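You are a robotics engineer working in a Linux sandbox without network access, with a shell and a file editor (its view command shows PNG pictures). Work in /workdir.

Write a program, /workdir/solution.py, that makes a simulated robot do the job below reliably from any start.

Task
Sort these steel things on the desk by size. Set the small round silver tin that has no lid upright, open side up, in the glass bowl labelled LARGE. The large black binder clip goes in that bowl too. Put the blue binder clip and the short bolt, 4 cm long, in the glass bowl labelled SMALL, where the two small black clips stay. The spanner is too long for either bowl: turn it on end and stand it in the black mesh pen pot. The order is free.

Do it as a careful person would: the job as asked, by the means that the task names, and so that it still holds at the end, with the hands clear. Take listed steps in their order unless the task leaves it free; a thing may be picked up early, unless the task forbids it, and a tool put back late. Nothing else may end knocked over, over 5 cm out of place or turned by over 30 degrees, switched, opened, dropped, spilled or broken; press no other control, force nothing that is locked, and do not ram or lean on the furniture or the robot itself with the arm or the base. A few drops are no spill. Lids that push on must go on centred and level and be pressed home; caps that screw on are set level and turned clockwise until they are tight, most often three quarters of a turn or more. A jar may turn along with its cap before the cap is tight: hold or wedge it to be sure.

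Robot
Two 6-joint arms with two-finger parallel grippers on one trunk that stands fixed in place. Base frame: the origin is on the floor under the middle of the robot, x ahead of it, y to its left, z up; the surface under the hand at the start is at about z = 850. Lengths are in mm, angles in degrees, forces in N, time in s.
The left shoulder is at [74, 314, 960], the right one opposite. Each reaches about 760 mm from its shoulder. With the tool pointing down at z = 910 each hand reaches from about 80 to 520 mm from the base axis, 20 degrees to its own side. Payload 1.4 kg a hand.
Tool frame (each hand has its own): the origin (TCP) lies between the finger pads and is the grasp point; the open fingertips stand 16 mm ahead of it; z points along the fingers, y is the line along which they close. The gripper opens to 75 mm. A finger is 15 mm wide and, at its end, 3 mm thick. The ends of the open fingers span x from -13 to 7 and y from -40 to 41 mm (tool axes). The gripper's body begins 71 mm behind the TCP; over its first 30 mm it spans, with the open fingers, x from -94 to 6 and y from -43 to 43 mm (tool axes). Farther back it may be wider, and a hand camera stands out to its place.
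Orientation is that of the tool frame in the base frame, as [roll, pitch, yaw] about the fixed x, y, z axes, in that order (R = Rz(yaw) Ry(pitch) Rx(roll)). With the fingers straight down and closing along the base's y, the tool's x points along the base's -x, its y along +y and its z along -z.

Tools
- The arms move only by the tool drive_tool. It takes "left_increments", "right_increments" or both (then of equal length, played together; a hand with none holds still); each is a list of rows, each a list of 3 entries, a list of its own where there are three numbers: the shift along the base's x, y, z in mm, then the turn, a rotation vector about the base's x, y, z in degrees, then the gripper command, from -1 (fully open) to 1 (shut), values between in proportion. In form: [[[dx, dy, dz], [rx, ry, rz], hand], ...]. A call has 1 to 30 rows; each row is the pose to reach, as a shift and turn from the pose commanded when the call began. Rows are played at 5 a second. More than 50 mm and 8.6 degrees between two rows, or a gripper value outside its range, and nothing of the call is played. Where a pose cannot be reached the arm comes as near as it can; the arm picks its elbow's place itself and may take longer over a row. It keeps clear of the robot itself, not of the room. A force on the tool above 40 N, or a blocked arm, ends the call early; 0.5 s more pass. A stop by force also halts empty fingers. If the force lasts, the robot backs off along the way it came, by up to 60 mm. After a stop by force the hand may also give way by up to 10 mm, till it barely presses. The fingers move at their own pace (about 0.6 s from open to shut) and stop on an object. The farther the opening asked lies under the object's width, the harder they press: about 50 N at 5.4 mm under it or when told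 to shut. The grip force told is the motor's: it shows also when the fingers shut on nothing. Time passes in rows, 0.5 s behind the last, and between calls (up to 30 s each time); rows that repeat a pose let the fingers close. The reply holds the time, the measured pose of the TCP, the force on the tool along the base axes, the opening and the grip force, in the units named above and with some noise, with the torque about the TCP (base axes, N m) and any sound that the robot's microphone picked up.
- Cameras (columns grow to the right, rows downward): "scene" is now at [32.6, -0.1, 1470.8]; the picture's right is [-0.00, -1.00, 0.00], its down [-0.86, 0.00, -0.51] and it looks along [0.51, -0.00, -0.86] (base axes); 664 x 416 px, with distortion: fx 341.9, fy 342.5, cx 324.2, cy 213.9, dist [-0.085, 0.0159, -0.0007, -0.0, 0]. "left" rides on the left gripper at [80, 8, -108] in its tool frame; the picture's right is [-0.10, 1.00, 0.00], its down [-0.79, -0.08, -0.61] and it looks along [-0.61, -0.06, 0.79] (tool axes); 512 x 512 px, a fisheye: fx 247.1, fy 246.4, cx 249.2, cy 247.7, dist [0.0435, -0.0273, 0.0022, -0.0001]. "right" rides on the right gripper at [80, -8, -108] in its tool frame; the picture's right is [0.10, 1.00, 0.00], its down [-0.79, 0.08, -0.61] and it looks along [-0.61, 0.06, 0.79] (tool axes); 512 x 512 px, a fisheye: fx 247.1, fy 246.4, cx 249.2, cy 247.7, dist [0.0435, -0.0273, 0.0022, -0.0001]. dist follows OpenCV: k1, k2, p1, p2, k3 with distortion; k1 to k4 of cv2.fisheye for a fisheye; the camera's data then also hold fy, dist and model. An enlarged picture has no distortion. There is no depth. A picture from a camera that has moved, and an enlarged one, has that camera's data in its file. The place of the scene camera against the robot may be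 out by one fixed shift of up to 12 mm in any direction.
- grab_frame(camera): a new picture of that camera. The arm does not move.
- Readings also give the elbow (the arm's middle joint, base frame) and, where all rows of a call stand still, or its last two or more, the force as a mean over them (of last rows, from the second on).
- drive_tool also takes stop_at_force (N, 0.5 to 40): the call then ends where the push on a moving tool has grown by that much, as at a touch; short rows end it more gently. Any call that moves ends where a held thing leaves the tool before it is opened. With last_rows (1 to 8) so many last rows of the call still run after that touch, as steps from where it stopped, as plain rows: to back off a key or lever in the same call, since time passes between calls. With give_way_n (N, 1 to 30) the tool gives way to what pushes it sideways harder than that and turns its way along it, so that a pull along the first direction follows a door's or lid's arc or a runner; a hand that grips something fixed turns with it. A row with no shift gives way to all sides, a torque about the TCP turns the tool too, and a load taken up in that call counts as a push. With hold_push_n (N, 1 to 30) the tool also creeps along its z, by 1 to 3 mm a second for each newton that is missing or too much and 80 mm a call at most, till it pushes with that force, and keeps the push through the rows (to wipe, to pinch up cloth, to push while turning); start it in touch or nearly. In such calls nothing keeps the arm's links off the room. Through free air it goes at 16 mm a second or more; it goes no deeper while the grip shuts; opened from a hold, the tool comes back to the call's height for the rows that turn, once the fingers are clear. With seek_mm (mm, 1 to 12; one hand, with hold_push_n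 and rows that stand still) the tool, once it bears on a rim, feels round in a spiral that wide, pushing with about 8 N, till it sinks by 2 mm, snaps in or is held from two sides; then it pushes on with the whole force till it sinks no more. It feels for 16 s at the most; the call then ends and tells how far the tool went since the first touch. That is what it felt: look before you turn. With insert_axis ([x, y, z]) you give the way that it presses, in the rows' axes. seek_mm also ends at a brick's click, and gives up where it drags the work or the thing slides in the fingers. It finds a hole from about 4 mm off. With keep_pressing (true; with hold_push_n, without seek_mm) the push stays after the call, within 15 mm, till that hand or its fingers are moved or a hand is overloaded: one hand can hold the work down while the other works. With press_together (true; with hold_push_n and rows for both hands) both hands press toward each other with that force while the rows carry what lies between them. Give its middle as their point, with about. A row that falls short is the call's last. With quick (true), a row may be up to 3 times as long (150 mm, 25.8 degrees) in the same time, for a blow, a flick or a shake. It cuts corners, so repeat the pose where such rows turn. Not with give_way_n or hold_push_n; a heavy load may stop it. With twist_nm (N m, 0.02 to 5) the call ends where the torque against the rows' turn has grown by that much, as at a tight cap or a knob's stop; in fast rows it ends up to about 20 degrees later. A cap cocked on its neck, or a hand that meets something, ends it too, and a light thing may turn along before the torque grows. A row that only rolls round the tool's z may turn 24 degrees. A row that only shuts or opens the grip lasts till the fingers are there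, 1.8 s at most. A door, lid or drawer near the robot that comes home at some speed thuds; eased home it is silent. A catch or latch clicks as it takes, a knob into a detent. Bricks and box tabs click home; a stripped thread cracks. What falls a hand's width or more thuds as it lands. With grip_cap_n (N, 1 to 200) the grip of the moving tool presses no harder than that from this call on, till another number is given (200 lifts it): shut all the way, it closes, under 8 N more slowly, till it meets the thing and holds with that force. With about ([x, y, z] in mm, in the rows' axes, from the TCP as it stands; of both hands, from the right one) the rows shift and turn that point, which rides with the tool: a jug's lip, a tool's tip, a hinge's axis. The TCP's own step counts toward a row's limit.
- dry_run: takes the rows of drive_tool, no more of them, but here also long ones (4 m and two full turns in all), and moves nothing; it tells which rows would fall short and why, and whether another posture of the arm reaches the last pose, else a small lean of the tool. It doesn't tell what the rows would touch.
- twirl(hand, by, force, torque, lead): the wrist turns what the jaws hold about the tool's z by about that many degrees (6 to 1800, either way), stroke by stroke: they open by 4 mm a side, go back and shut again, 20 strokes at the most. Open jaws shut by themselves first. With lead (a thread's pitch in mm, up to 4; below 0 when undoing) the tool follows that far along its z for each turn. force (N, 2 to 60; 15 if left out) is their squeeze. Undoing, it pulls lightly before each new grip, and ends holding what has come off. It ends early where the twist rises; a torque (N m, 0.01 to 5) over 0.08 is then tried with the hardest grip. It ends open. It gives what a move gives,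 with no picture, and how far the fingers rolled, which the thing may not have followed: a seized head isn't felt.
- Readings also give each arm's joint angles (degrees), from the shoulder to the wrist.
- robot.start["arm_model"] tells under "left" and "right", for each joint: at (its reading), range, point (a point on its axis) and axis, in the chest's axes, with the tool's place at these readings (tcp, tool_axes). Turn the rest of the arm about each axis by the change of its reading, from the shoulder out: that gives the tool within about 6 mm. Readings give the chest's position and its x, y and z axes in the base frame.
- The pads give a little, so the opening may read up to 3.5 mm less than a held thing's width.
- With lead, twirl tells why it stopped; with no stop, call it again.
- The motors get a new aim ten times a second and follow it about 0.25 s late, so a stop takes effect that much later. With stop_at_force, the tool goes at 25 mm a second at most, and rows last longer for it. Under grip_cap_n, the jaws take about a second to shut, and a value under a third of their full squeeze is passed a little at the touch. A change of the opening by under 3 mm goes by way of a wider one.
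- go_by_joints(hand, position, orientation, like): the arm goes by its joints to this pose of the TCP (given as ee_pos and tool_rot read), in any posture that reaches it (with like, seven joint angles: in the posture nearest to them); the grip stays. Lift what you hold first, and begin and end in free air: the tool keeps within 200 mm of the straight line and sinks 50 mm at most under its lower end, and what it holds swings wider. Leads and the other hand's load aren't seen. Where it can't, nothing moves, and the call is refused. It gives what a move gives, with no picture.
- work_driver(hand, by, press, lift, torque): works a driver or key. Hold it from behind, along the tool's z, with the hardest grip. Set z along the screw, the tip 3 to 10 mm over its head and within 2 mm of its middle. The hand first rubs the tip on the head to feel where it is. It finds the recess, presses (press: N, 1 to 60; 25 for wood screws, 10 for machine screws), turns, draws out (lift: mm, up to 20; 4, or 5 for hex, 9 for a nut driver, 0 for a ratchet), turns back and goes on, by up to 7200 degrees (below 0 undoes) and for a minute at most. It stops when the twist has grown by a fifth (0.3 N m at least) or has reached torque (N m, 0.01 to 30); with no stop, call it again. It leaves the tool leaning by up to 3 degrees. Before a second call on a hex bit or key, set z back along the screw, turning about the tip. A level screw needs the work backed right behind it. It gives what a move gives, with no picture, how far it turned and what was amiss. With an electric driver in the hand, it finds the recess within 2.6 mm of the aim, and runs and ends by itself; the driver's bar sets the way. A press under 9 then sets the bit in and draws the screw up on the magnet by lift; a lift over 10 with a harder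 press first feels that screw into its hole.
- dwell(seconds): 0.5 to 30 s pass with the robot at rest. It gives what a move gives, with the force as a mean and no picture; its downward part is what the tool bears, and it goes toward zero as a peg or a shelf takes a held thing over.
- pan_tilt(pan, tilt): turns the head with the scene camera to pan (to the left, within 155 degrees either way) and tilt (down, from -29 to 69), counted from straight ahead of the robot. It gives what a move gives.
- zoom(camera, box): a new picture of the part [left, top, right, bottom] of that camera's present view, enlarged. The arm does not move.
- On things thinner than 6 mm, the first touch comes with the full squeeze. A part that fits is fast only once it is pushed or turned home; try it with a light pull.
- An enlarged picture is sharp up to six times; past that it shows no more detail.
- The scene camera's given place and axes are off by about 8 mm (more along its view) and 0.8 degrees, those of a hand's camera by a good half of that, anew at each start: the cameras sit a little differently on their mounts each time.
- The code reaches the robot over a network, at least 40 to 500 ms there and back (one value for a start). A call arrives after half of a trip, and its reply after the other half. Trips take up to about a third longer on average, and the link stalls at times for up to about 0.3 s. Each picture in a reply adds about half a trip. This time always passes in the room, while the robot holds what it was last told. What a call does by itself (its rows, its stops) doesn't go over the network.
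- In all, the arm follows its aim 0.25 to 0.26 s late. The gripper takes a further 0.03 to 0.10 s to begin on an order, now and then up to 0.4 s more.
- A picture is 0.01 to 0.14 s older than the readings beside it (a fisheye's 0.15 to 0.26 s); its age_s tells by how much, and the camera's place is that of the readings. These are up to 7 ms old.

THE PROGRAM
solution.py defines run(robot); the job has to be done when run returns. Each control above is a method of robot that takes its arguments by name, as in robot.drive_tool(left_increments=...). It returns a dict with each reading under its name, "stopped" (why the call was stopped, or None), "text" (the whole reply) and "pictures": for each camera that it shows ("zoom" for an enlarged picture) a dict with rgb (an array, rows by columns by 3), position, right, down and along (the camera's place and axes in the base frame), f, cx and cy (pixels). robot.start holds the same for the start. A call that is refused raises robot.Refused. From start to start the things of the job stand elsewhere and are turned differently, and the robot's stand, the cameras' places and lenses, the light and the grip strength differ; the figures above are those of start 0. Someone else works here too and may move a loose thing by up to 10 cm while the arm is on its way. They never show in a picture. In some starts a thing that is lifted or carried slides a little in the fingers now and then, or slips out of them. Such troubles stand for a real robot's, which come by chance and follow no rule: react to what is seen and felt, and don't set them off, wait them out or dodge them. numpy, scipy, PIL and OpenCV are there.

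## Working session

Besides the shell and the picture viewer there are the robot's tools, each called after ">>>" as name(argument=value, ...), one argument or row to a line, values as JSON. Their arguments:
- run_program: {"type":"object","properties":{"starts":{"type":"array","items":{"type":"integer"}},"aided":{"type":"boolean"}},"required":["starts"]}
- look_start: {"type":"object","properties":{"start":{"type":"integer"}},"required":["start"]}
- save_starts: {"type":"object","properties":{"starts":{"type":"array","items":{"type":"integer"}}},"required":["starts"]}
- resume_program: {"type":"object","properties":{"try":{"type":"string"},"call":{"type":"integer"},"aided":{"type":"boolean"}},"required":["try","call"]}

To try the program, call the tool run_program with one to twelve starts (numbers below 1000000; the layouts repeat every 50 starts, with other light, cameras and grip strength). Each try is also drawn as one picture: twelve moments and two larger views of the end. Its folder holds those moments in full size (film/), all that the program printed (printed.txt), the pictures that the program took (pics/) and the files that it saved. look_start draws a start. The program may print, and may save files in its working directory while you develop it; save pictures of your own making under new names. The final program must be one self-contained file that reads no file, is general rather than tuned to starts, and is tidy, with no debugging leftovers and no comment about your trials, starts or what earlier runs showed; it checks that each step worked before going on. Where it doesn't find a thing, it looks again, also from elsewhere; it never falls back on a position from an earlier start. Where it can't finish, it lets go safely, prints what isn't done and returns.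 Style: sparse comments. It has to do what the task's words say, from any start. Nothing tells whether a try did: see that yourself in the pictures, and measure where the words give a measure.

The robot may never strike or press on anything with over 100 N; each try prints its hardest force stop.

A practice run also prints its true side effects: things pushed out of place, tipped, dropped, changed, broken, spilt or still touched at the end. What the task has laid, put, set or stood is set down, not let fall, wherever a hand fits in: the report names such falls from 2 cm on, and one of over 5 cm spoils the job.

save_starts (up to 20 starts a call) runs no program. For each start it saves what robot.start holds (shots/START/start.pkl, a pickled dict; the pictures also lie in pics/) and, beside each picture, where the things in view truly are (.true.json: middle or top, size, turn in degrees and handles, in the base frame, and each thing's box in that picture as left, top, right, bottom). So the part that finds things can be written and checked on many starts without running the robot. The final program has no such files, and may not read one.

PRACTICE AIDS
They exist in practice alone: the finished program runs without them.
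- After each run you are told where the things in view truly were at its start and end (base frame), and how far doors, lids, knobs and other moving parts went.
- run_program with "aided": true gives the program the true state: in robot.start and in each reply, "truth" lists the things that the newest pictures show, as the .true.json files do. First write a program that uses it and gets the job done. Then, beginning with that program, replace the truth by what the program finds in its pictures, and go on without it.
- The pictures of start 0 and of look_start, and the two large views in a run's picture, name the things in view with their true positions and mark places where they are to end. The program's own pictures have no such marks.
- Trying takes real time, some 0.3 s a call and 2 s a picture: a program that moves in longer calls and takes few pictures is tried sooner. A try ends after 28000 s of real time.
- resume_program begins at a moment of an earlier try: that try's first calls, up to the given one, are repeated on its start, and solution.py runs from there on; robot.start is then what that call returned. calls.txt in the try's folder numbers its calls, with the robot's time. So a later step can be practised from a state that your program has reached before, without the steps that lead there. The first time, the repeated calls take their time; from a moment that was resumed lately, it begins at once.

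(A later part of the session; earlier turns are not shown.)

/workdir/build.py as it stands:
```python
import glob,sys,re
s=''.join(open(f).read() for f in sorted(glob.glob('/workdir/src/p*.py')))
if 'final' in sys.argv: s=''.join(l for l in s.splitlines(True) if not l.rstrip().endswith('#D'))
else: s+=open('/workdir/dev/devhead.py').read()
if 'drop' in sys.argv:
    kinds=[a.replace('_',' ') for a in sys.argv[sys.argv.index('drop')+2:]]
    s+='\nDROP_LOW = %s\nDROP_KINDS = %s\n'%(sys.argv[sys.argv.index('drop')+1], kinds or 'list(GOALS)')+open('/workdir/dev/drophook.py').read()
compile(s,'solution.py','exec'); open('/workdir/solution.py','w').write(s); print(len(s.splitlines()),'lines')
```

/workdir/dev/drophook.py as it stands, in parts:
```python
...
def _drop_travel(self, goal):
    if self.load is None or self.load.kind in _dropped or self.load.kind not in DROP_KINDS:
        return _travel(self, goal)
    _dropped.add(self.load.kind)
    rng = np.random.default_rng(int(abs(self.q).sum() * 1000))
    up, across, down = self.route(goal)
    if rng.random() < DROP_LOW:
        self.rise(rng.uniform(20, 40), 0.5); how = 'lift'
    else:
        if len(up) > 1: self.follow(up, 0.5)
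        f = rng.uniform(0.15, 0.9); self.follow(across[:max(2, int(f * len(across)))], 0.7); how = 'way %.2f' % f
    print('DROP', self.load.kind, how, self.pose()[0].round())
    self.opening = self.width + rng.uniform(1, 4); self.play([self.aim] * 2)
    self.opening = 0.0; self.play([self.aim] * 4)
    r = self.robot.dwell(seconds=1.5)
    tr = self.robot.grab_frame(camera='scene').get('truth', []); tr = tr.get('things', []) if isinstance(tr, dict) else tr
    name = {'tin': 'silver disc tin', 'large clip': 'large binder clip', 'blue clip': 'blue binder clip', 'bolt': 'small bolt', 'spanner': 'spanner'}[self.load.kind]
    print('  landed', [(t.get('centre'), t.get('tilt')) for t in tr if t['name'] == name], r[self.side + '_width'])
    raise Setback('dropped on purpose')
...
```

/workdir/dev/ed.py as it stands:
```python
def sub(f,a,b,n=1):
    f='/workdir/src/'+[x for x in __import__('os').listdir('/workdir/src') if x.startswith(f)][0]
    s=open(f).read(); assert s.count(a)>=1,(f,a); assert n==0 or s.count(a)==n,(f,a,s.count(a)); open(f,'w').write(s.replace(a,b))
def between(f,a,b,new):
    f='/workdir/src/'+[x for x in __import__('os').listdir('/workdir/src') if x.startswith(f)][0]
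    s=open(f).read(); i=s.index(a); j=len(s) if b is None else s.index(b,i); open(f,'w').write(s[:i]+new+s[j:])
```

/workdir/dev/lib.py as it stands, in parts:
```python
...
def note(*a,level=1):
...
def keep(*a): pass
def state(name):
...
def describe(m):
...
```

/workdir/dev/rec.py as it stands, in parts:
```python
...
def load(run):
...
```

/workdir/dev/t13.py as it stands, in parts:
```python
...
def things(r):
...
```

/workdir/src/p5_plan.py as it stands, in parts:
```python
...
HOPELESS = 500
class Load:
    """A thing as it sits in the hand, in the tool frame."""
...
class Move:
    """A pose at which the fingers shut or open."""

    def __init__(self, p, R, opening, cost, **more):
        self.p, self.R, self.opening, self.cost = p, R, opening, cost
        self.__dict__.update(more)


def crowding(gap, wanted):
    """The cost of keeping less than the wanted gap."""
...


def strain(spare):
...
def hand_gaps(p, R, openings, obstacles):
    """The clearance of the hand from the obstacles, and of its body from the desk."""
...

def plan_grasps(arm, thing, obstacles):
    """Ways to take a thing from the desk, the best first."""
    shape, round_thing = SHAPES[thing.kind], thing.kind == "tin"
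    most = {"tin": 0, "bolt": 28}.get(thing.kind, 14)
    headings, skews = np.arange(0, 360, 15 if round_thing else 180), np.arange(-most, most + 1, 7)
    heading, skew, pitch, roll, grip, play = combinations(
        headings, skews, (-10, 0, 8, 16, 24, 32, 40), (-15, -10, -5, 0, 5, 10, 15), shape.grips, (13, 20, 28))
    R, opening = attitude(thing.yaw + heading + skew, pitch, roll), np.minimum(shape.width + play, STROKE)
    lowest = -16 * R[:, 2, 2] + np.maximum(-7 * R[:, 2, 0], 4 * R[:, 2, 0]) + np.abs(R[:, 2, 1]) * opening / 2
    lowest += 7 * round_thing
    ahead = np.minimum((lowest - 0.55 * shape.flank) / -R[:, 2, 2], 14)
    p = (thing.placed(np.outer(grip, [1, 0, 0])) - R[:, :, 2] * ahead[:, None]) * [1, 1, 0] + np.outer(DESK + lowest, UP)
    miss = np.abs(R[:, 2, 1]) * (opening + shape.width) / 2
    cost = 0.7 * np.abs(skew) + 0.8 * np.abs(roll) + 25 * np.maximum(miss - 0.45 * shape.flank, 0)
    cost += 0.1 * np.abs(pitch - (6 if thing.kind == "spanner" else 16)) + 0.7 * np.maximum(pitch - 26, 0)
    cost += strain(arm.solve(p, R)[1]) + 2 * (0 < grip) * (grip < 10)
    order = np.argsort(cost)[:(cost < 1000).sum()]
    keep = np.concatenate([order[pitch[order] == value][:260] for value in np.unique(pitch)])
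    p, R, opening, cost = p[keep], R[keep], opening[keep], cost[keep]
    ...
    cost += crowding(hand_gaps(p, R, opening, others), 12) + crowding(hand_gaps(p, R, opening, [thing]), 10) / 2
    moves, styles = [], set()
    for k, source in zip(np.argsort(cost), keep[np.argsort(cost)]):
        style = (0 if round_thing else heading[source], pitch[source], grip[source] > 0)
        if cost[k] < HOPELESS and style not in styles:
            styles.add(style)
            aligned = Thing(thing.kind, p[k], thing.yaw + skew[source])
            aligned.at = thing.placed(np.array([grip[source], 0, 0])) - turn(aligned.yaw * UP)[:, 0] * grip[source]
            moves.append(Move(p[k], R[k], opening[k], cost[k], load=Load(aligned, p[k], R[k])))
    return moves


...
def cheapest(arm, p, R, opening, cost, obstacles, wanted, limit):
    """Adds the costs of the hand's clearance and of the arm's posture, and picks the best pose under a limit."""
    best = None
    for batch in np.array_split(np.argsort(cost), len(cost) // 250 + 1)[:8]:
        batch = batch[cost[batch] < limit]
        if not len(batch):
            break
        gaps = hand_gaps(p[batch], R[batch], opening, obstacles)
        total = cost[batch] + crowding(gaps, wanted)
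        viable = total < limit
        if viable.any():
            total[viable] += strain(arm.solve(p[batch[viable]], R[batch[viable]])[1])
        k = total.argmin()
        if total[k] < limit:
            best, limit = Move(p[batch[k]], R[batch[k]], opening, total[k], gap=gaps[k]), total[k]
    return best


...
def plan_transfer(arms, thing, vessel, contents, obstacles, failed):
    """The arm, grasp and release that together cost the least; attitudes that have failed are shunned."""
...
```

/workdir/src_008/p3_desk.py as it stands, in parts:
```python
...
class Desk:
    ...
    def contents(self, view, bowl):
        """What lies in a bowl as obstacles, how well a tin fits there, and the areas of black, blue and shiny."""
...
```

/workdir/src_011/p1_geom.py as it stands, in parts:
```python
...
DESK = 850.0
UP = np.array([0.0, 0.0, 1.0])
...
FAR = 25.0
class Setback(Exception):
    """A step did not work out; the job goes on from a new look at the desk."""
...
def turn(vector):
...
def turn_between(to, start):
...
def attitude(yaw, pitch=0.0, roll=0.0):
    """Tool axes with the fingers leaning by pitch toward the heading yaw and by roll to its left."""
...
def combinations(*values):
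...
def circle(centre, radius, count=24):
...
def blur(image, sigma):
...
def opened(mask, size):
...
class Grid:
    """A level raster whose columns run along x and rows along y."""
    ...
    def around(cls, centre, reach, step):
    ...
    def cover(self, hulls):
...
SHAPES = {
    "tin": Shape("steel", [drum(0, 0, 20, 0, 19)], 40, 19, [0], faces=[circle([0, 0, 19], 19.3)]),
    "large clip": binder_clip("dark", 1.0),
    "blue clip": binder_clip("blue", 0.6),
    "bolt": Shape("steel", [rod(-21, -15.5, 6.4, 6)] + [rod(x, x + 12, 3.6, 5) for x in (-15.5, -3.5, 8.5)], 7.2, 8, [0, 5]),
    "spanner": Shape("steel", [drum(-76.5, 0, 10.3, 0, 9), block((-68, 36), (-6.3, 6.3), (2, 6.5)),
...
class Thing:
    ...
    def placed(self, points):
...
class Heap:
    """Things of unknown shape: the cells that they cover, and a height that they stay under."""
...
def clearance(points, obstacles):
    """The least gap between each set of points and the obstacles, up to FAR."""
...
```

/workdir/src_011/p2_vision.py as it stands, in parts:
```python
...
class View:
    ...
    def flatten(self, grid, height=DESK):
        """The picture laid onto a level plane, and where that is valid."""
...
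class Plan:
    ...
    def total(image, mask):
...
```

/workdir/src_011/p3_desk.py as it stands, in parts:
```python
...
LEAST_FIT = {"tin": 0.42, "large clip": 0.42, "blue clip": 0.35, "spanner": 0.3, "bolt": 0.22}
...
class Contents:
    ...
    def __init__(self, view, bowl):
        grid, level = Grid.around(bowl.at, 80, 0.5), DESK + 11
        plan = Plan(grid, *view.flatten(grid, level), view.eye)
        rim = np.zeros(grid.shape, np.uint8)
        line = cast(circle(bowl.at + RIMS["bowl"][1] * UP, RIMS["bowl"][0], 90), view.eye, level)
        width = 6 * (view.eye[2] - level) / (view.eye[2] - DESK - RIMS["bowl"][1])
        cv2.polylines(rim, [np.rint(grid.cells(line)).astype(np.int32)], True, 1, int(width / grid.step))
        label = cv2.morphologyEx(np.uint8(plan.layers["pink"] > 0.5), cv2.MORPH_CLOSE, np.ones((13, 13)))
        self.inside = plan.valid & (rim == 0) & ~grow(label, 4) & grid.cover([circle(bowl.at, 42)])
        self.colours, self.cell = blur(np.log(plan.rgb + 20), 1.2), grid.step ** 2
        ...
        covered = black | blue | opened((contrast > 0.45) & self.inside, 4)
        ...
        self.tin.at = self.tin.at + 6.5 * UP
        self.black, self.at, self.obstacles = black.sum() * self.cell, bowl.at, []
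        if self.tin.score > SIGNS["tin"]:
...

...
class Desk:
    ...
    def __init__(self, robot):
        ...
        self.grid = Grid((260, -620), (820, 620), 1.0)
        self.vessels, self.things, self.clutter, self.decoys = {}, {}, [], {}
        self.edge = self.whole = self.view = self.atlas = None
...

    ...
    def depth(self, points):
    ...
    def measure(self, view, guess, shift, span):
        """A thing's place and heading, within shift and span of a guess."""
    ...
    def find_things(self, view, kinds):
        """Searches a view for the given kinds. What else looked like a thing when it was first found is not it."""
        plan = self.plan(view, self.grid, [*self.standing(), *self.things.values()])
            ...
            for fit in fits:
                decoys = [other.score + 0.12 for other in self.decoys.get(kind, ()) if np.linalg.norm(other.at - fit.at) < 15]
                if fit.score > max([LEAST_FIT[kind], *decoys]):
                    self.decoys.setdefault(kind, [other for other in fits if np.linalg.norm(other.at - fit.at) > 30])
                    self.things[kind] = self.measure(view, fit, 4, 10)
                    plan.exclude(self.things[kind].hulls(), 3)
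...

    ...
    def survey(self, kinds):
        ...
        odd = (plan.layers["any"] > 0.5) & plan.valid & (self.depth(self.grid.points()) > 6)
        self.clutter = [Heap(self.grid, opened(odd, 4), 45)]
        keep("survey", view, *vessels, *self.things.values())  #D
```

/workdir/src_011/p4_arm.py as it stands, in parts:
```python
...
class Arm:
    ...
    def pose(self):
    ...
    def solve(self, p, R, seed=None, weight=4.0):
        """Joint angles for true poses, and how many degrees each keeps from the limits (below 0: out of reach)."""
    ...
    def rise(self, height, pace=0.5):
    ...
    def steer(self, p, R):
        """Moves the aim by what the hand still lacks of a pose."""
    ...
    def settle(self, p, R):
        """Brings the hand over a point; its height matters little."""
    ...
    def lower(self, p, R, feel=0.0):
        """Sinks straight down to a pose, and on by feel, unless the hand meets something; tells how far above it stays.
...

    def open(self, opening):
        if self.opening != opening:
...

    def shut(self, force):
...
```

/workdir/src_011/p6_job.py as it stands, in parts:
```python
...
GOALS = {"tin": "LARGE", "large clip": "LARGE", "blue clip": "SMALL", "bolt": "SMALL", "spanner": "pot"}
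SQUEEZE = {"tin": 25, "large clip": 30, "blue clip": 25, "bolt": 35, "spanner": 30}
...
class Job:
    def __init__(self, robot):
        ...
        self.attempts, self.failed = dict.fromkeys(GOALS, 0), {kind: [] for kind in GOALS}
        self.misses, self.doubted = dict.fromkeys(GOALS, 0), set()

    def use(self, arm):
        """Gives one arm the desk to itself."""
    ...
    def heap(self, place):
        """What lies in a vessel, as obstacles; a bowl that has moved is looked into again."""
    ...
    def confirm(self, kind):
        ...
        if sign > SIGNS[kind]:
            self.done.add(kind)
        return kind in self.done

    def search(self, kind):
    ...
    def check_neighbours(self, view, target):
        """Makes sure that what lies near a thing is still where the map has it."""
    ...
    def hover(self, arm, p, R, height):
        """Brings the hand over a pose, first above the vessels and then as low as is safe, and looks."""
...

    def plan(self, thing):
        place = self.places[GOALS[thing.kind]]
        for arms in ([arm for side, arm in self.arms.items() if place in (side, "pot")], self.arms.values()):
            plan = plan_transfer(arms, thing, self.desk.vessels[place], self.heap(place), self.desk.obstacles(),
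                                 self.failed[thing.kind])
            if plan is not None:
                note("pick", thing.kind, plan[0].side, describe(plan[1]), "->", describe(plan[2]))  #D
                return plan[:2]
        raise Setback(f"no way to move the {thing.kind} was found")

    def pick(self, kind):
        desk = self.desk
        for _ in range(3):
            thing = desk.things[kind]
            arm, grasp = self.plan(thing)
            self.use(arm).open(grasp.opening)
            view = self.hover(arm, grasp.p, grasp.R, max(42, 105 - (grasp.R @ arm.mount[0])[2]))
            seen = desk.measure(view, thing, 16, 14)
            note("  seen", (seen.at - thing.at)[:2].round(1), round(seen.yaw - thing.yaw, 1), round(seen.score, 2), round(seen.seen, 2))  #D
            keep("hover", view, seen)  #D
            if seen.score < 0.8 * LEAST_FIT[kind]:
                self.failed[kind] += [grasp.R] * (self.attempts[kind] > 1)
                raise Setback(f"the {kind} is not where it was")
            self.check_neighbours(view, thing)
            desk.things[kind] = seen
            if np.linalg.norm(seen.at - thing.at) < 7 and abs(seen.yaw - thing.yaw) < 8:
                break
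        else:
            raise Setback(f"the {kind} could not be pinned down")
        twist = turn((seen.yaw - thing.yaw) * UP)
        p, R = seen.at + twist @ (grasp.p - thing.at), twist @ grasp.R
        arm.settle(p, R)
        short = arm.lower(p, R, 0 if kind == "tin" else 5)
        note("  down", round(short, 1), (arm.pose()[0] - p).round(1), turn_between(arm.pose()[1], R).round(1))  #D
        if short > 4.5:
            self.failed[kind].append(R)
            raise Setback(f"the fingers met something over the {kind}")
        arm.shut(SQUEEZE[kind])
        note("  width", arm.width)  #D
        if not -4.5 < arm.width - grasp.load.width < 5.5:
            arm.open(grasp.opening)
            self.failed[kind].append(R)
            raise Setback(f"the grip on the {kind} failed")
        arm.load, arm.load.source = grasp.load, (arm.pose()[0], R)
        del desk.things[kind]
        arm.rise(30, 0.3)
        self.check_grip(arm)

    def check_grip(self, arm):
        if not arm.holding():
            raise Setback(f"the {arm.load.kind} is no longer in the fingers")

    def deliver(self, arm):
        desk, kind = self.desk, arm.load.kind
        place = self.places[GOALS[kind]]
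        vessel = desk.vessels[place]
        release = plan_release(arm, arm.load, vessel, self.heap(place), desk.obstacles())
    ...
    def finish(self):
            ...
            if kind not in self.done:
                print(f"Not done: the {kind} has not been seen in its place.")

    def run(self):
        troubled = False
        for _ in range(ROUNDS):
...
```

```bash
cd /workdir; cat src/p2_vision.py
```

```text
# ---------------------------------------------------------------- vision

class View:
    """A picture with its camera; blind marks the pixels that do not show the room."""

    def __init__(self, picture):
        self.rgb = picture["rgb"]
        self.eye = np.array(picture["position"], float)
        axes = np.column_stack([picture["right"], picture["down"], picture["along"]])
        self.axes = Rotation.from_matrix(axes).as_matrix()
        self.focal = np.array([picture["f"], picture.get("fy", picture["f"])], float)
        self.middle = np.array([picture["cx"], picture["cy"]], float)
        self.lens = np.array(picture.get("dist", np.zeros(5)), float)
        self.fisheye = picture.get("model") == "fisheye"
        self.bright = np.log(self.rgb.mean(2, dtype=np.float32) + 8)
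        self.blind = np.zeros(self.bright.shape, np.uint8)
        if self.fisheye:
            inside = np.zeros_like(self.blind)
            fill_hull(inside, np.argwhere(blur(self.bright, 2) > np.log(40))[:, ::-1], 1)
            self.blind[grow(inside == 0, 6)] = 1

    def moved(self, error, pivot=None):
        """The same picture with its camera shifted by error[:3] and turned by error[3:]."""
        pivot = self.eye if pivot is None else pivot
        other, rotation = copy.copy(self), turn(error[3:])
        other.eye, other.axes = pivot + error[:3] + rotation @ (self.eye - pivot), rotation @ self.axes
        return other

    def project(self, points):
        local, k = (points - self.eye) @ self.axes, self.lens
        if self.fisheye:
            radius = np.hypot(local[..., 0], local[..., 1]) + 1e-9
            angle = np.arctan2(radius, local[..., 2])
            a2 = np.minimum(angle, 1.25) ** 2
            flat = local[..., :2] * (angle * (1 + a2 * (k[0] + a2 * (k[1] + a2 * (k[2] + a2 * k[3])))) / radius)[..., None]
        else:
            flat = local[..., :2] / np.maximum(local[..., 2:], 1e-3)
            if k.any():
                r2 = np.minimum((flat ** 2).sum(-1, keepdims=True), 2.5)
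                flat = flat * (1 + r2 * (k[0] + r2 * k[1]) + 2 * (flat @ k[3:1:-1])[..., None]) + r2 * k[3:1:-1]
        return flat * self.focal + self.middle

    def hide(self, hulls, margin):
        mask = np.zeros_like(self.blind)
        for points in hulls:
            dense = np.vstack([points, (points[:, None] + points[None]).reshape(-1, 3) / 2])
            dense = dense[unit(dense - self.eye) @ self.axes[:, 2] > 0.2]
            if len(dense):
                fill_hull(mask, self.project(dense), 1)
        self.blind = self.blind | grow(mask, margin)

    def shows(self, pixels):
        return map_coordinates(self.blind, [pixels[..., 1], pixels[..., 0]], order=0, cval=1) == 0

    def flatten(self, grid, height=DESK):
        """The picture laid onto a level plane, and where that is valid."""
        points = grid.points(height)
        pixels = self.project(points).astype(np.float32)
        shrink = grid.step * self.focal[0] / np.linalg.norm(points.mean((0, 1)) - self.eye)
        source = self.rgb.astype(np.float32)
        rgb = cv2.remap(blur(source, 0.35 * shrink) if shrink > 1.3 else source, pixels, None, cv2.INTER_LINEAR)
        valid = cv2.remap(self.blind, pixels, None, cv2.INTER_NEAREST, borderValue=1) == 0
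        return rgb, ~grow(~valid, 1) & (unit(points - self.eye)[..., 2] < -0.2)


def smooth_over(image, weight, sigma):
    """A wide blur that leaves out the pixels without weight."""
    size, shrink = weight.shape[::-1], max(1.0, sigma / 3)
    small = tuple(max(2, int(n / shrink)) for n in size)
    stack = np.dstack([image * (weight[..., None] if image.ndim == 3 else weight), weight]).astype(np.float32)
    stack = blur(cv2.resize(stack, small, interpolation=cv2.INTER_AREA), sigma / shrink)
    mean = image[weight > 0].mean(0) if weight.any() else 0
    result = cv2.resize((stack[..., :-1] + 1e-3 * mean) / (stack[..., -1:] + 1e-3), size, interpolation=cv2.INTER_LINEAR)
    return result.astype(np.float32)


def edge_field(image, floor):
    """Edge strength and direction, the same for light on dark as for dark on light."""
    gx, gy = (cv2.Sobel(image, cv2.CV_32F, *order, scale=0.125) for order in ((1, 0), (0, 1)))
    return np.dstack([gx * gx - gy * gy, 2 * gx * gy]) / (gx * gx + gy * gy + floor ** 2)[..., None]


class Plan:
    """A top view that tells how each pixel stands out from the wood around it."""

    def __init__(self, grid, rgb, valid, eye):
        self.grid, self.rgb, self.valid, self.eye = grid, rgb, valid, eye
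        log = np.log(rgb + 6)
        self.bright = log.mean(2)
        tone = np.dstack([self.bright, blur(log[..., 2] - log[..., 0], 0.6 / grid.step),
                          blur(log[..., 0] - log[..., 1], 0.6 / grid.step)])
        warm = valid & (tone[..., 1] <= np.percentile(tone[valid][:, 1], 60)) if valid.any() else ~valid
        wood = np.median(tone[warm], 0)
        for limit in (0.13, 0.08, 0.07):
            off = np.abs(tone - wood)
            wood = smooth_over(tone, valid & (off[..., 0] < 0.45) & (off[..., 1:].max(2) < limit), 14 / grid.step)
        light, cool, red = np.moveaxis(tone - wood, 2, 0)
        dark = np.clip((-light - 0.4) / 0.35, 0, 1)
        grey = np.maximum(np.clip((cool - 0.05) / 0.1, 0, 1), np.clip((light - 0.15) / 0.15, 0, 1))
        blue = np.clip((cool + red - 0.28) / 0.14, 0, 1) * np.clip((cool - 0.42) / 0.16, 0, 1)
        self.layers = {"dark": dark * (1 - blue), "blue": blue, "pink": np.clip((red - 0.2) / 0.1, 0, 1),
                       "steel": grey * (1 - blue) * np.clip((light + 1.2) / 0.3, 0, 1)}
        self.layers["any"] = np.maximum.reduce([dark, grey, self.layers["pink"]])

    def exclude(self, hulls, margin):
        self.valid = self.valid & ~grow(self.grid.cover(cast(h, self.eye) for h in hulls), margin / self.grid.step)


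def stencil(thing, eye, step):
    """Masks of how the thing looks from eye on a raster centred on it."""
    shape = SHAPES[thing.kind]
    flat = [[cast(thing.placed(points), eye) for points in group]
            for group in (shape.parts, shape.wires, shape.faces, shape.holes)]
    reach = np.abs(np.vstack(sum(flat, []))[:, :2] - thing.at[:2]).max(0) + 9
    grid = Grid.around(thing.at, reach, step)
    body, face, hole = (grid.cover(flat[k]) for k in (0, 2, 3))
    wire = np.zeros(grid.shape, np.uint8)
    cv2.polylines(wire, [np.round(grid.cells(w) * 16).astype(np.int32) for w in flat[1]], False, 1,
                  max(1, round(1.2 / step)), shift=4)
    wire = (wire > 0) & ~body
    beside = cv2.distanceTransform(np.uint8(~body), cv2.DIST_L2, 3) * step * ~(grow(wire, 2 / step) | hole)
    border, margin = (beside > 1.2) & (beside < 3.6), (beside >= 3.6) & (beside < 8)
    edges = edge_field(blur((body * 1.0 + face).astype(np.float32), max(0.7, 0.6 / step)), 0.15 * step) * ~hole[..., None]
    return body & ~hole, border, margin, wire, edges.astype(np.float32)


def match(plan, kind, centre, shift, yaws):
    """The best fit of a thing's outline within shift of centre, over the given headings."""
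    grid, shape = plan.grid, SHAPES[kind]
    slant = np.linalg.norm((centre - plan.eye)[:2]) / (plan.eye[2] - DESK - shape.height)
    reach = int((1.15 * shape.reach + (slant + 0.6) * shape.height + shift + 12) / grid.step)
    middle = np.rint(grid.cells(centre)).astype(int)
    window = np.float32([[1, 0, reach - middle[0]], [0, 1, reach - middle[1]]])

    def crop(image):
        return cv2.warpAffine(np.float32(image), window, (2 * reach + 1,) * 2, flags=cv2.INTER_NEAREST)

    valid = crop(plan.valid)
    colour, anything = crop(plan.layers[shape.colour]) * valid, crop(plan.layers["any"]) * valid
    edges = edge_field(blur(crop(plan.bright), max(0.7, 0.5 / grid.step)), 0.04 * grid.step)
    edges = np.float32(edges * ~grow(valid == 0, 2)[..., None])
    span, best = int(np.ceil(shift / grid.step)), Thing(kind, centre, 0.0, -1.0)

    def total(image, mask):
        rows, columns = mask.shape[0] // 2 + span, mask.shape[1] // 2 + span
        part = image[reach - rows:reach + rows + 1, reach - columns:reach + columns + 1]
        return cv2.matchTemplate(part, np.float32(mask), cv2.TM_CCORR)

    for yaw in yaws:
        body, border, margin, wire, outline = stencil(Thing(kind, grid.place(middle), yaw), plan.eye, grid.step)
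        if max(body.shape) // 2 + span > reach:
            continue
        seen = total(valid, body) / body.sum()
        score = total(colour, body) / body.sum() + total(edges, outline) / np.linalg.norm(outline, axis=2).sum()
        score /= np.maximum(seen, 0.7)
        for layer, ring in ((colour, border), (anything, margin)):
            score -= total(layer, ring) / np.maximum(total(valid, ring), 0.3 * ring.sum())
        if wire.any():
            score += 0.4 * total(anything + 0.3 * (1 - valid), wire) / wire.sum() - 0.25
        _, top, _, cell = cv2.minMaxLoc(score / 2)
        if top > best.score:
            best = Thing(kind, grid.place(middle + np.array(cell) - span), yaw, top)
            best.seen = seen[cell[1], cell[0]]
    return best


def headings(kind, around=0.0, span=180.0, fineness=1.0):
    if kind == "tin":
        return [0.0]
    step = fineness * 150 / SHAPES[kind].reach
    count = int(np.ceil(span / step))
    return around + np.arange(-count, count + (span < 180)) * span / count


def search(plan, kind, back):
    """Likely places of a thing in a plan, up to x = back."""
    shape, step = SHAPES[kind], plan.grid.step
    area = stencil(Thing(kind, DESK * UP), 1e4 * UP, 1.0)[0].sum()
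    mask = ((plan.layers[shape.colour] > 0.5) & plan.valid).astype(np.uint8)
    _, labels, stats, _ = cv2.connectedComponentsWithStats(cv2.morphologyEx(mask, cv2.MORPH_CLOSE, np.ones((5, 5))))
    found = []
    for label, (left, top, width, height, size) in enumerate(stats[1:], 1):
        centre = plan.grid.place([left + width / 2, top + height / 2])
        if 0.2 * area < size * step ** 2 < area + 4500 and max(width, height) * step < 300 and centre[0] < back:
            spare = max(width, height) * step / 2 - (shape.reach if kind == "spanner" else 0)
            thing = match(plan, kind, centre, abs(spare) + 12, headings(kind, fineness=2))
            covered = grow(plan.grid.cover(cast(hull, plan.eye) for hull in thing.hulls()), 3 / step)
            thing.stray = ((labels == label) & ~covered).sum() * step ** 2 / area  #D
            if shape.colour != "steel":
                thing.score -= 0.5 * min(((labels == label) & ~covered).sum() * step ** 2 / area, 1)
            found.append(thing)
    return found


def rim_points(view, vessel, reach, count=90):
    """Where the dark line of a rim lies: model points, pixels, normals, and the share in view."""
    radius, height, width = RIMS[vessel.kind]
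    points = circle(vessel.at + height * UP, radius, count)
    pixels = view.project(points)
    tangent = unit(np.roll(pixels, -1, 0) - np.roll(pixels, 1, 0))
    normal = tangent[:, ::-1] * [1, -1]
    scale = view.focal[0] / np.linalg.norm(points.mean(0) - view.eye)
    line, reach = max(width * scale, 1.6), max(reach * scale, 1.5)
    flank = int(round(2 * line))
    offsets = np.arange(-int(2 * reach) - flank - 1, int(2 * reach) + flank + 2) / 2
    probes = pixels[:, None] + offsets[:, None] * normal[:, None]
    profile = np.mean([map_coordinates(view.bright, np.moveaxis(probes + k * tangent[:, None], 2, 0)[::-1],
                                       order=1, mode="nearest") for k in (-1, 0, 1)], 0)
    profile = gaussian_filter1d(profile, line / 2, axis=1)
    before, after = profile[:, :-2 * flank], profile[:, 2 * flank:]
    depth = 0.6 * np.minimum(before, after) + 0.2 * (before + after) - profile[:, flank:-flank]
    peak = depth[:, 1:-1].argmax(1) + 1
    a, b, c = (depth[np.arange(count), peak + k] for k in (-1, 0, 1))
    offset = offsets[flank + peak] + 0.25 * np.clip((a - c) / (a - 2 * b + c - 1e-9), -1, 1)
    visible = view.shows(probes[:, [0, len(offsets) // 2, -1]]).all(1) & (view.eye[2] > points[0, 2] + 10)
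    good = visible & (b > 0.12) & (b >= np.maximum(a, c))
    return points[good], (pixels + offset[:, None] * normal)[good], normal[good] / scale, visible.mean()


def fit_rim(view, vessel, reaches=(8, 4, 2, 2)):
    """The vessel moved onto its rim in the picture; its score is the share of the visible rim found."""
    vessel = Thing(vessel.kind, vessel.at)
    for reach in reaches:
        points, pixels, normals, vessel.seen = rim_points(view, vessel, reach)
        if len(points) < 10:
            vessel.score = 0.0
            return vessel
        centre = vessel.at + RIMS[vessel.kind][1] * UP

        def misfit(x):
            moved = points + [x[0], x[1], 0] + (points - centre) * x[2] / 50
            return np.append(((view.project(moved) - pixels) * normals).sum(1), x * [0.02, 0.02, 0.5])

        fit = least_squares(misfit, np.zeros(3), loss="cauchy", f_scale=reach / 4)
        vessel.at = vessel.at + [*fit.x[:2], 0]
        vessel.score = (np.abs(fit.fun[:-3]) < 1.2).sum() / (90 * vessel.seen)
    return vessel


def find_rims(plan, kind, count):
    """Candidate places of a kind of vessel, from the round dark lines in a plan."""
    radius, height, width = RIMS[kind]
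    step, zoom = plan.grid.step, (plan.eye[2] - DESK) / (plan.eye[2] - DESK - height)
    size = 2 * int(width * zoom / step) + 3
    lines = np.minimum(cv2.morphologyEx(plan.bright, cv2.MORPH_BLACKHAT, np.ones((size, size))), 0.5) * plan.valid
    rows, columns = np.indices((2 * int((radius * zoom + 14) / step) + 1,) * 2)
    distance = np.hypot(rows - rows.mean(), columns - columns.mean()) * step
    votes = np.full(lines.shape, -1, np.float32)
    for stretch in (0.955, 0.97, 0.985, 1.0, 1.015, 1.03, 1.045):
        off = distance - radius * zoom * stretch
        ring, outside = np.abs(off) < 1.2, np.abs(off - 6) < 1.5
        votes = np.maximum(votes, cv2.filter2D(lines, -1, (ring / ring.sum() - outside / outside.sum()).astype(np.float32)))
    found = []
    for _ in range(count):
        cell = cv2.minMaxLoc(votes)[3]
        cv2.circle(votes, cell, int(25 / step), -1, -1)
        found.append(Thing(kind, cast(plan.grid.place(cell), plan.eye, DESK + height) - height * UP))
    return found


def grain(bright, mask, scale):
    """Band-passed brightness with its contrast evened out."""
    mask = mask.astype(np.float32)
    near, far = (blur(bright * mask, s) / (blur(mask, s) + 1e-4) for s in (scale, 3.5 * scale))
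    detail = (near - far) * mask
    return detail / np.sqrt(blur(detail * detail, 4 * scale) + 0.006 ** 2)


def stitch(tiles):
    """Joins enlarged pictures of one camera into a single view that looks straight down."""
    grid, total, weight = Grid((240, -640), (840, 640), 0.7), 0, 0
    for tile in tiles:
        rgb, valid = tile.flatten(grid)
        share = np.minimum(cv2.distanceTransform(valid.astype(np.uint8), cv2.DIST_L2, 3), 40) ** 2
        total, weight = total + rgb * share[..., None], weight + share
    eye = tiles[0].eye
    focal, (column, row) = (eye[2] - DESK) / grid.step, grid.cells(eye)
    view = View({"rgb": total / (weight[..., None] + 1e-6), "position": eye, "right": (1, 0, 0), "down": (0, -1, 0),
                 "along": (0, 0, -1), "f": focal, "fy": -focal, "cx": column, "cy": row})
    view.blind[weight == 0] = 1
    return view


def level(view, vessels):
    """The error in the camera's height and tilt, from the known sizes of the rims."""
    x = np.zeros(3 + 2 * len(vessels))

    def unpack(x):
        return np.array([0, 0, x[0], x[1], x[2], 0]), np.pad(x[3:].reshape(-1, 2), ((0, 0), (0, 1)))

    for reach in (5, 3, 2, 1.5):
        error, shifts = unpack(x)
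        rims = [rim_points(view.moved(error), Thing(v.kind, v.at + shift), reach, 180) for v, shift in zip(vessels, shifts)]

        def misfit(trial):
            error, moved = unpack(trial)
            camera = view.moved(error)
            parts = [((camera.project(points + shift) - pixels) * normals).sum(1)
                     for (points, pixels, normals, _), shift in zip(rims, moved - shifts)]
            return np.concatenate(parts + [trial[:3] * [0.01, 0.15, 0.15]])

        x = least_squares(misfit, x, loss="cauchy", f_scale=reach / 5).x
    return unpack(x)[0]


def front_edge(plan, vessels):
    """The line x = offset + slope * y of the desk's front edge."""
    points = plan.grid.points()
    x, y = points[0, :, 0], points[:, 0, 1]
    step = gaussian_filter1d(plan.bright, 1.5 / plan.grid.step, axis=1, order=1)
    step *= ~grow(~plan.valid, 8) & (x < min(v.at[0] for v in vessels) - 50)
    rows, best = np.flatnonzero(np.abs(y) < 400)[::4], (-1.0, 0.0, 0.0)
    for slope in np.linspace(-0.06, 0.06, 41):
        columns = np.rint(np.arange(len(x)) + slope * y[rows, None] / plan.grid.step).astype(int)
        profile = np.median(step[rows[:, None], np.clip(columns, 0, len(x) - 1)], 0)
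        best = max(best, (profile.max(), x[profile.argmax()], slope))
    return best[1:]


class Atlas:
    """The desk as the scene camera sees it, against which the hand cameras are placed."""

    def __init__(self, plan, depth, vessels):
        self.plan, self.vessels, self.bright = plan, vessels, blur(plan.bright, 0.8)
        self.usable = plan.valid & (depth > -8) & (plan.grid.points()[..., 0] < max(v.at[0] for v in vessels) + 50)
        self.bare = self.usable & ~grow((blur(plan.layers["any"], 1.0) > 0.4) & (depth > 8), 5)

    def overlay(self, view, step, known):
        """The map and the picture on one raster, and where each is fit for comparing."""
        centre = view.eye + view.axes[:, 2] * [80, 80, 0]
        grid = Grid.around(centre, min(300, 2 * (view.eye[2] - DESK)), step)
        points = grid.points()
        rgb, seen = view.flatten(grid)
        seen &= (unit(points - view.eye)[..., 2] < -0.42) & (rgb.min(2) < 250)
        cells = self.plan.grid.cells(points).astype(np.float32)
        for mask, eye in ((seen, view.eye), (known := cv2.remap(known * np.uint8(1), cells, None, 0) > 0, self.plan.eye)):
            mask &= ~grow(grid.cover(cast(hull, eye) for v in self.vessels for hull in v.hulls()), 6 / step)
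        return points, cv2.remap(self.bright, cells, None, cv2.INTER_LINEAR), known, np.log(rgb + 6).mean(2), seen

    def locate(self, views, shift=60, step=4):
        """The views, each shifted to where it fits the map best, the best first."""
        fits, span = [], int(shift / step)
        for view in views:
            _, mapped, known, pictured, seen = self.overlay(view, step, self.usable)
            a, b = np.pad(grain(mapped, known, 1.2), span), grain(pictured, seen, 1.2)
            overlap = cv2.matchTemplate(np.pad(known, span).astype(np.float32), seen.astype(np.float32), cv2.TM_CCORR)
            _, top, _, cell = cv2.minMaxLoc(cv2.matchTemplate(a, b, cv2.TM_CCORR) / np.sqrt(overlap + 500))
            fits.append((top, view.moved(np.pad((np.array(cell) - span) * float(step), (0, 4)))))
        return [view for _, view in sorted(fits, key=lambda fit: -fit[0])]

    def register(self, view, step=2):
        """The view moved onto the map by wood grain and rims, the information on its pose, and the fit."""
        for scale, reach in ((4, 6), (3, 5), (2, 4), (1.4, 3), (1, 2), (1, 1.5), (1, 1.5)):
            points, mapped, known, pictured, seen = self.overlay(view, step, self.usable if scale > 1.5 else self.bare)
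            both = known & seen
            a, b = grain(mapped, both, scale), grain(pictured, both, scale)
            inner = ~grow(~both, 1)
            if inner.sum() < 800:
                return view, None, 0.0
            rays = points[inner] - view.eye
            motion = np.concatenate([np.broadcast_to(np.eye(3), (len(rays), 3, 3)),
                                     np.radians(np.cross(np.eye(3), rays[:, None]))], 1)
            motion = motion[..., :2] - motion[..., 2:] * (rays[:, :2] / rays[:, 2:])[:, None]
            slope = (motion @ np.dstack(np.gradient((a + b) / (2 * step))[::-1])[inner][..., None])[..., 0]
            weight = 1 / (1 + 4 * blur((b - a) ** 2, 3 * scale)[inner]) ** 2 / (1.8 * scale ** 2)
            rims = [rim_points(view, vessel, reach, 60)[:3] for vessel in self.vessels]
            rim, pixels, normals = (np.vstack(part) for part in zip(*rims))
            off = [((view.moved(e).project(rim) - pixels) * normals).sum(1) for e in np.eye(7, 6, -1) * 0.01]
            slope = np.vstack([slope, (np.column_stack(off[1:]) - off[0][:, None]) / 0.01])
            weight = np.append(weight, 1.5 / (1 + (3 * off[0] / reach) ** 2))
            information = slope.T @ (slope * weight[:, None]) + 0.01 * np.eye(6)
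            view = view.moved(np.linalg.solve(information, slope.T @ (weight * np.append((b - a)[inner], -off[0]))))
        return view, information, np.corrcoef(a[inner], b[inner])[0, 1]
```

```bash
cd /workdir; python3 - <<'EOF'
import sys; sys.path.insert(0,'dev')
from ed import *
# things that were already there are not taken for a lost thing
sub('p3','self.vessels, self.things, self.clutter, self.decoys = {}, {}, [], {}','self.vessels, self.things, self.clutter, self.foreign = {}, {}, [], {}')
sub('p3','''What else looked like a thing when it was first found is not it."""''','''What else lay on the desk when a thing was first found is not that thing."""''')
sub('p3','''                decoys = [other.score + 0.12 for other in self.decoys.get(kind, ()) if np.linalg.norm(other.at - fit.at) < 15]
                if fit.score > max([LEAST_FIT[kind], *decoys]):
                    self.decoys.setdefault(kind, [other for other in fits if np.linalg.norm(other.at - fit.at) > 30])
''','''                if fit.score > LEAST_FIT[kind] and clearance(fit.at[None], self.foreign.get(kind, [])) > 3:
''')
sub('p3','''        self.clutter = [Heap(self.grid, opened(odd, 4), 45)]
''','''        self.clutter = [Heap(self.grid, opened(odd, 4), 45)]
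        self.foreign = dict.fromkeys(self.things, self.clutter) | self.foreign
''')
# open side up
sub('p3','''        self.black, self.at, self.obstacles =''','''        mouth = Grid.around(self.tin.at, 16, 0.5)
        shades = blur(np.log(view.flatten(mouth, self.tin.at[2] + self.tin.height)[0].mean(2) + 8), 1.2)
        self.hollow = np.ptp(np.percentile(shades[mouth.cover([circle(self.tin.at, 16)])], (4, 96))) > 0.28
        self.black, self.at, self.obstacles =''')
sub('p6','''                print(f"Not done: the {kind} has not been seen in its place.")
''','''                print(f"Not done: the {kind} has not been seen in its place.")
        if self.upturned:
            print("Not done: the tin does not stand open side up.")
''')
sub('p6','''        self.misses, self.doubted = dict.fromkeys(GOALS, 0), set()
''','''        self.misses, self.doubted, self.upturned = dict.fromkeys(GOALS, 0), set(), False
''')
sub('p6','''            self.done.add(kind)
''','''            self.done.add(kind)
            self.upturned |= kind == "tin" and not self.contents[place].hollow
''')
# nudging
sub('p5','''def plan_grasps(''','''def stand_off(R, opening):
    """How far the TCP is above the desk when a fingertip touches it."""
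    return -16 * R[:, 2, 2] + np.maximum(-7 * R[:, 2, 0], 4 * R[:, 2, 0]) + np.abs(R[:, 2, 1]) * opening / 2


def plan_grasps(''')
sub('p5','''    lowest = -16 * R[:, 2, 2] + np.maximum(-7 * R[:, 2, 0], 4 * R[:, 2, 0]) + np.abs(R[:, 2, 1]) * opening / 2
    lowest += 7 * round_thing
''','''    lowest = stand_off(R, opening) + 7 * round_thing
''')
open('src/p5_plan.py','a').write('''

def plan_nudge(arms, thing, desk, length=42, opening=6):
    """The arm and the move by which the fingertips push a thing over the desk into the open."""
    obstacles, shape, best, least = desk.obstacles(), SHAPES[thing.kind], None, HOPELESS
    others, points = [obstacle for obstacle in obstacles if obstacle is not thing], thing.placed(shape.points)
    R = attitude(*combinations(np.arange(0, 360, 15), (0, 12, 24, 36), (-24, -12, 0, 12, 24)))
    for way in circle([0, 0, 0], 1, 24):
        gaps = clearance(points + np.outer(np.linspace(0, length, 5), way)[:, None], others)
        if gaps.min() < min(gaps[0], 5) - 1 or gaps[-1] < min(gaps[0] + 5, FAR) or desk.depth(points + length * way).min() < 20:
            continue
        behind = (thing.at - points) @ way
        p = (thing.at - (behind.max() + 12) * way - 16 * R[:, :, 2]) * [1, 1, 0] + np.outer(DESK + stand_off(R, opening), UP)
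        stroke = (behind.max() - behind[shape.solid].max() + 8 + length) * way
        cost = crowding(gaps[-1], FAR) + 10 * (1 + way[0]) + 20 * np.abs(R[:, 2, 1])
        cost += crowding(np.min([hand_gaps(p + part * stroke, R, opening, others) for part in (0.5, 1)], 0), 8)
        for arm in arms:
            move = cheapest(arm, p, R, opening, cost + strain(arm.solve(p + stroke, R)[1]), obstacles, 8, least)
            if move is not None:
                move.stroke, best, least = stroke, (arm, move), move.cost
    return best
''')
between('p6','    def plan(self, thing):','        twist = turn((seen.yaw','''    def plan(self, thing):
        """The arm and the move that take a thing, or else push it to where it can be taken."""
        place = self.places[GOALS[thing.kind]]
        for arms in ([arm for side, arm in self.arms.items() if place in (side, "pot")], self.arms.values()):
            plan = plan_transfer(arms, thing, self.desk.vessels[place], self.heap(place), self.desk.obstacles(),
                                 self.failed[thing.kind])
            if plan is not None:
                note("pick", thing.kind, plan[0].side, describe(plan[1]), "->", describe(plan[2]))  #D
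                return plan[:2]
        plan = plan_nudge(self.arms.values(), thing, self.desk)
        if plan is None:
            raise Setback(f"no way to move the {thing.kind} was found")
        note("nudge", thing.kind, plan[0].side, describe(plan[1]), plan[1].stroke)  #D
        return plan

    def reach(self, kind):
        """Looks at a thing from close by and lowers the open fingers onto it; gives the arm and its move."""
        desk = self.desk
        for _ in range(3):
            thing = desk.things[kind]
            arm, move = self.plan(thing)
            self.use(arm).open(move.opening)
            view = self.hover(arm, move.p, move.R, max(42, 105 - (move.R @ arm.mount[0])[2]))
            seen = desk.measure(view, thing, 16, 14)
            note("  seen", (seen.at - thing.at)[:2].round(1), round(seen.yaw - thing.yaw, 1), round(seen.score, 2), round(seen.seen, 2))  #D
            keep("hover", view, seen)  #D
            if seen.score < 0.8 * LEAST_FIT[kind]:
                self.failed[kind] += [move.R] * (self.attempts[kind] > 1)
                raise Setback(f"the {kind} is not where it was")
            self.check_neighbours(view, thing)
            desk.things[kind] = seen
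            if np.linalg.norm(seen.at - thing.at) < 7 and abs(seen.yaw - thing.yaw) < 8:
                break
        else:
            raise Setback(f"the {kind} could not be pinned down")
''')
between('p6','        twist = turn((seen.yaw','    def check_grip','''        twist = turn((seen.yaw - thing.yaw) * UP)
        move.p, move.R = seen.at + twist @ (move.p - thing.at), twist @ move.R
        arm.settle(move.p, move.R)
        short = arm.lower(move.p, move.R, 0 if kind == "tin" else 5)
        note("  down", round(short, 1), (arm.pose()[0] - move.p).round(1), turn_between(arm.pose()[1], move.R).round(1))  #D
        if short > 4.5:
            self.failed[kind].append(move.R)
            raise Setback(f"the fingers met something over the {kind}")
        return arm, move

    def pick(self, kind):
        arm, move = self.reach(kind)
        if move.load is None:
            arm.sweep(move.stroke)
            raise Setback(f"the {kind} had to be pushed into the open")
        arm.shut(SQUEEZE[kind])
        note("  width", arm.width)  #D
        if not -4.5 < arm.width - move.load.width < 5.5:
            arm.open(move.opening)
            self.failed[kind].append(move.R)
            raise Setback(f"the grip on the {kind} failed")
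        arm.load, arm.load.source = move.load, (arm.pose()[0], move.R)
        del self.desk.things[kind]
        arm.rise(30, 0.3)
        self.check_grip(arm)

''')
sub('p5','''    """A pose at which the fingers shut or open."""

    def __init__(self, p, R, opening, cost, **more):
        self.p, self.R, self.opening, self.cost = p, R, opening, cost
        self.__dict__.update(more)
''','''    """A pose at which the fingers shut on a load, open, or begin a stroke."""

    def __init__(self, p, R, opening, cost, load=None):
        self.p, self.R, self.opening, self.cost, self.load, self.stroke = p, R, opening, cost, load, None
''')
sub('p5','''            best, limit = Move(p[batch[k]], R[batch[k]], opening, total[k], gap=gaps[k]), total[k]
''','''            best, limit = Move(p[batch[k]], R[batch[k]], opening, total[k]), total[k]
            best.gap = gaps[k]  #D
''')
sub('p5','cost[k], load=Load(','cost[k], Load(')
sub('p4','''    def open(self, opening):''','''    def sweep(self, stroke):
        """Slides the fingertips just over the desk, and back a little."""
        p, R = self.pose()
        for part in (*np.linspace(0, 1, 9), 0.85):
            self.steer(p + 1.5 * UP + part * stroke, R)

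    def open(self, opening):''')
EOF
cat > dev/s5.py <<'EOF'
from lib import *
for name in sys.argv[1:]:
    job,thing=state(name); t0=time.time()
    tr=plan_transfer(job.arms.values(),thing,job.desk.vessels[job.places[GOALS[thing.kind]]],[],job.desk.obstacles(),[])
    plan=plan_nudge(job.arms.values(),thing,job.desk)
    print(name,thing.at.round(),round(thing.yaw),tr and describe(tr[1]),plan and (plan[0].side,describe(plan[1]),plan[1].stroke),round(time.time()-t0))
EOF
python3 dev/s5.py 015_start102_468 015_start105_339 015_start105_409 015_start104_509
```

```text
015_start102_468 [ 669. -160.  850.] 132 None None 1
015_start105_339 [ 501. -210.  850.] 119 None ('right', 'c54 ypr(15 24 24) o6 gap3', array([-50.,   0.,   0.])) 2
015_start105_409 [ 467. -184.  850.] -90 None None 2
015_start104_509 [ 733. -554.  850.] -79 None None 1
```

```bash
cd /workdir; python3 - <<'EOF'
import sys; sys.path.insert(0,'dev')
from ed import *
between('p5','    for way in circle([0, 0, 0], 1, 24):','        cost += crowding(np.min([hand_gaps(p + part','''    for way, offset in itertools.product(circle([0, 0, 0], 1, 24), (0, -0.7, 0.7)):
        gaps = clearance(points + np.outer(np.linspace(0, length, 5), way)[:, None], others)
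        if gaps.min() < min(gaps[0], 5) - 1 or gaps[-1] < min(gaps[0] + 5, FAR) or desk.depth(points + length * way).min() < 20:
            continue
        spot = thing.placed(np.array([offset * shape.points[shape.solid, 0].max(), 0, 0]))
        behind = np.where(np.abs((spot - points) @ np.cross(UP, way)) < 9, (spot - points) @ way, 0)
        p = (spot - (behind.max() + 10) * way - 16 * R[:, :, 2]) * [1, 1, 0] + np.outer(DESK + stand_off(R, opening), UP)
        stroke = (behind.max() - behind[shape.solid].max() + 6 + length) * way
        cost = crowding(gaps[-1], FAR) + 10 * (1 + way[0]) + 20 * np.abs(R[:, 2, 1]) + 20 * abs(offset)
''')
EOF
python3 dev/s5.py 015_start102_468 015_start105_339 015_start105_409 015_start104_509
```

```text
015_start102_468 [ 669. -160.  850.] 132 None None 1
015_start105_339 [ 501. -210.  850.] 119 None ('right', 'c47 ypr(-90 -0 0) o6 gap4', array([-48.,   0.,   0.])) 4
015_start105_409 [ 467. -184.  850.] -90 None ('right', 'c45 ypr(75 36 -24) o6 gap3', array([-41.6,  24. ,   0. ])) 5
015_start104_509 [ 733. -554.  850.] -79 None None 3
```

```bash
cd /workdir; sed -i 's/f = rng.uniform(0.15, 0.9)/f = rng.uniform(0.15, 0.5)/' dev/drophook.py; python3 build.py drop 0.1 large_clip blue_clip bolt
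```

```text
1876 lines
```

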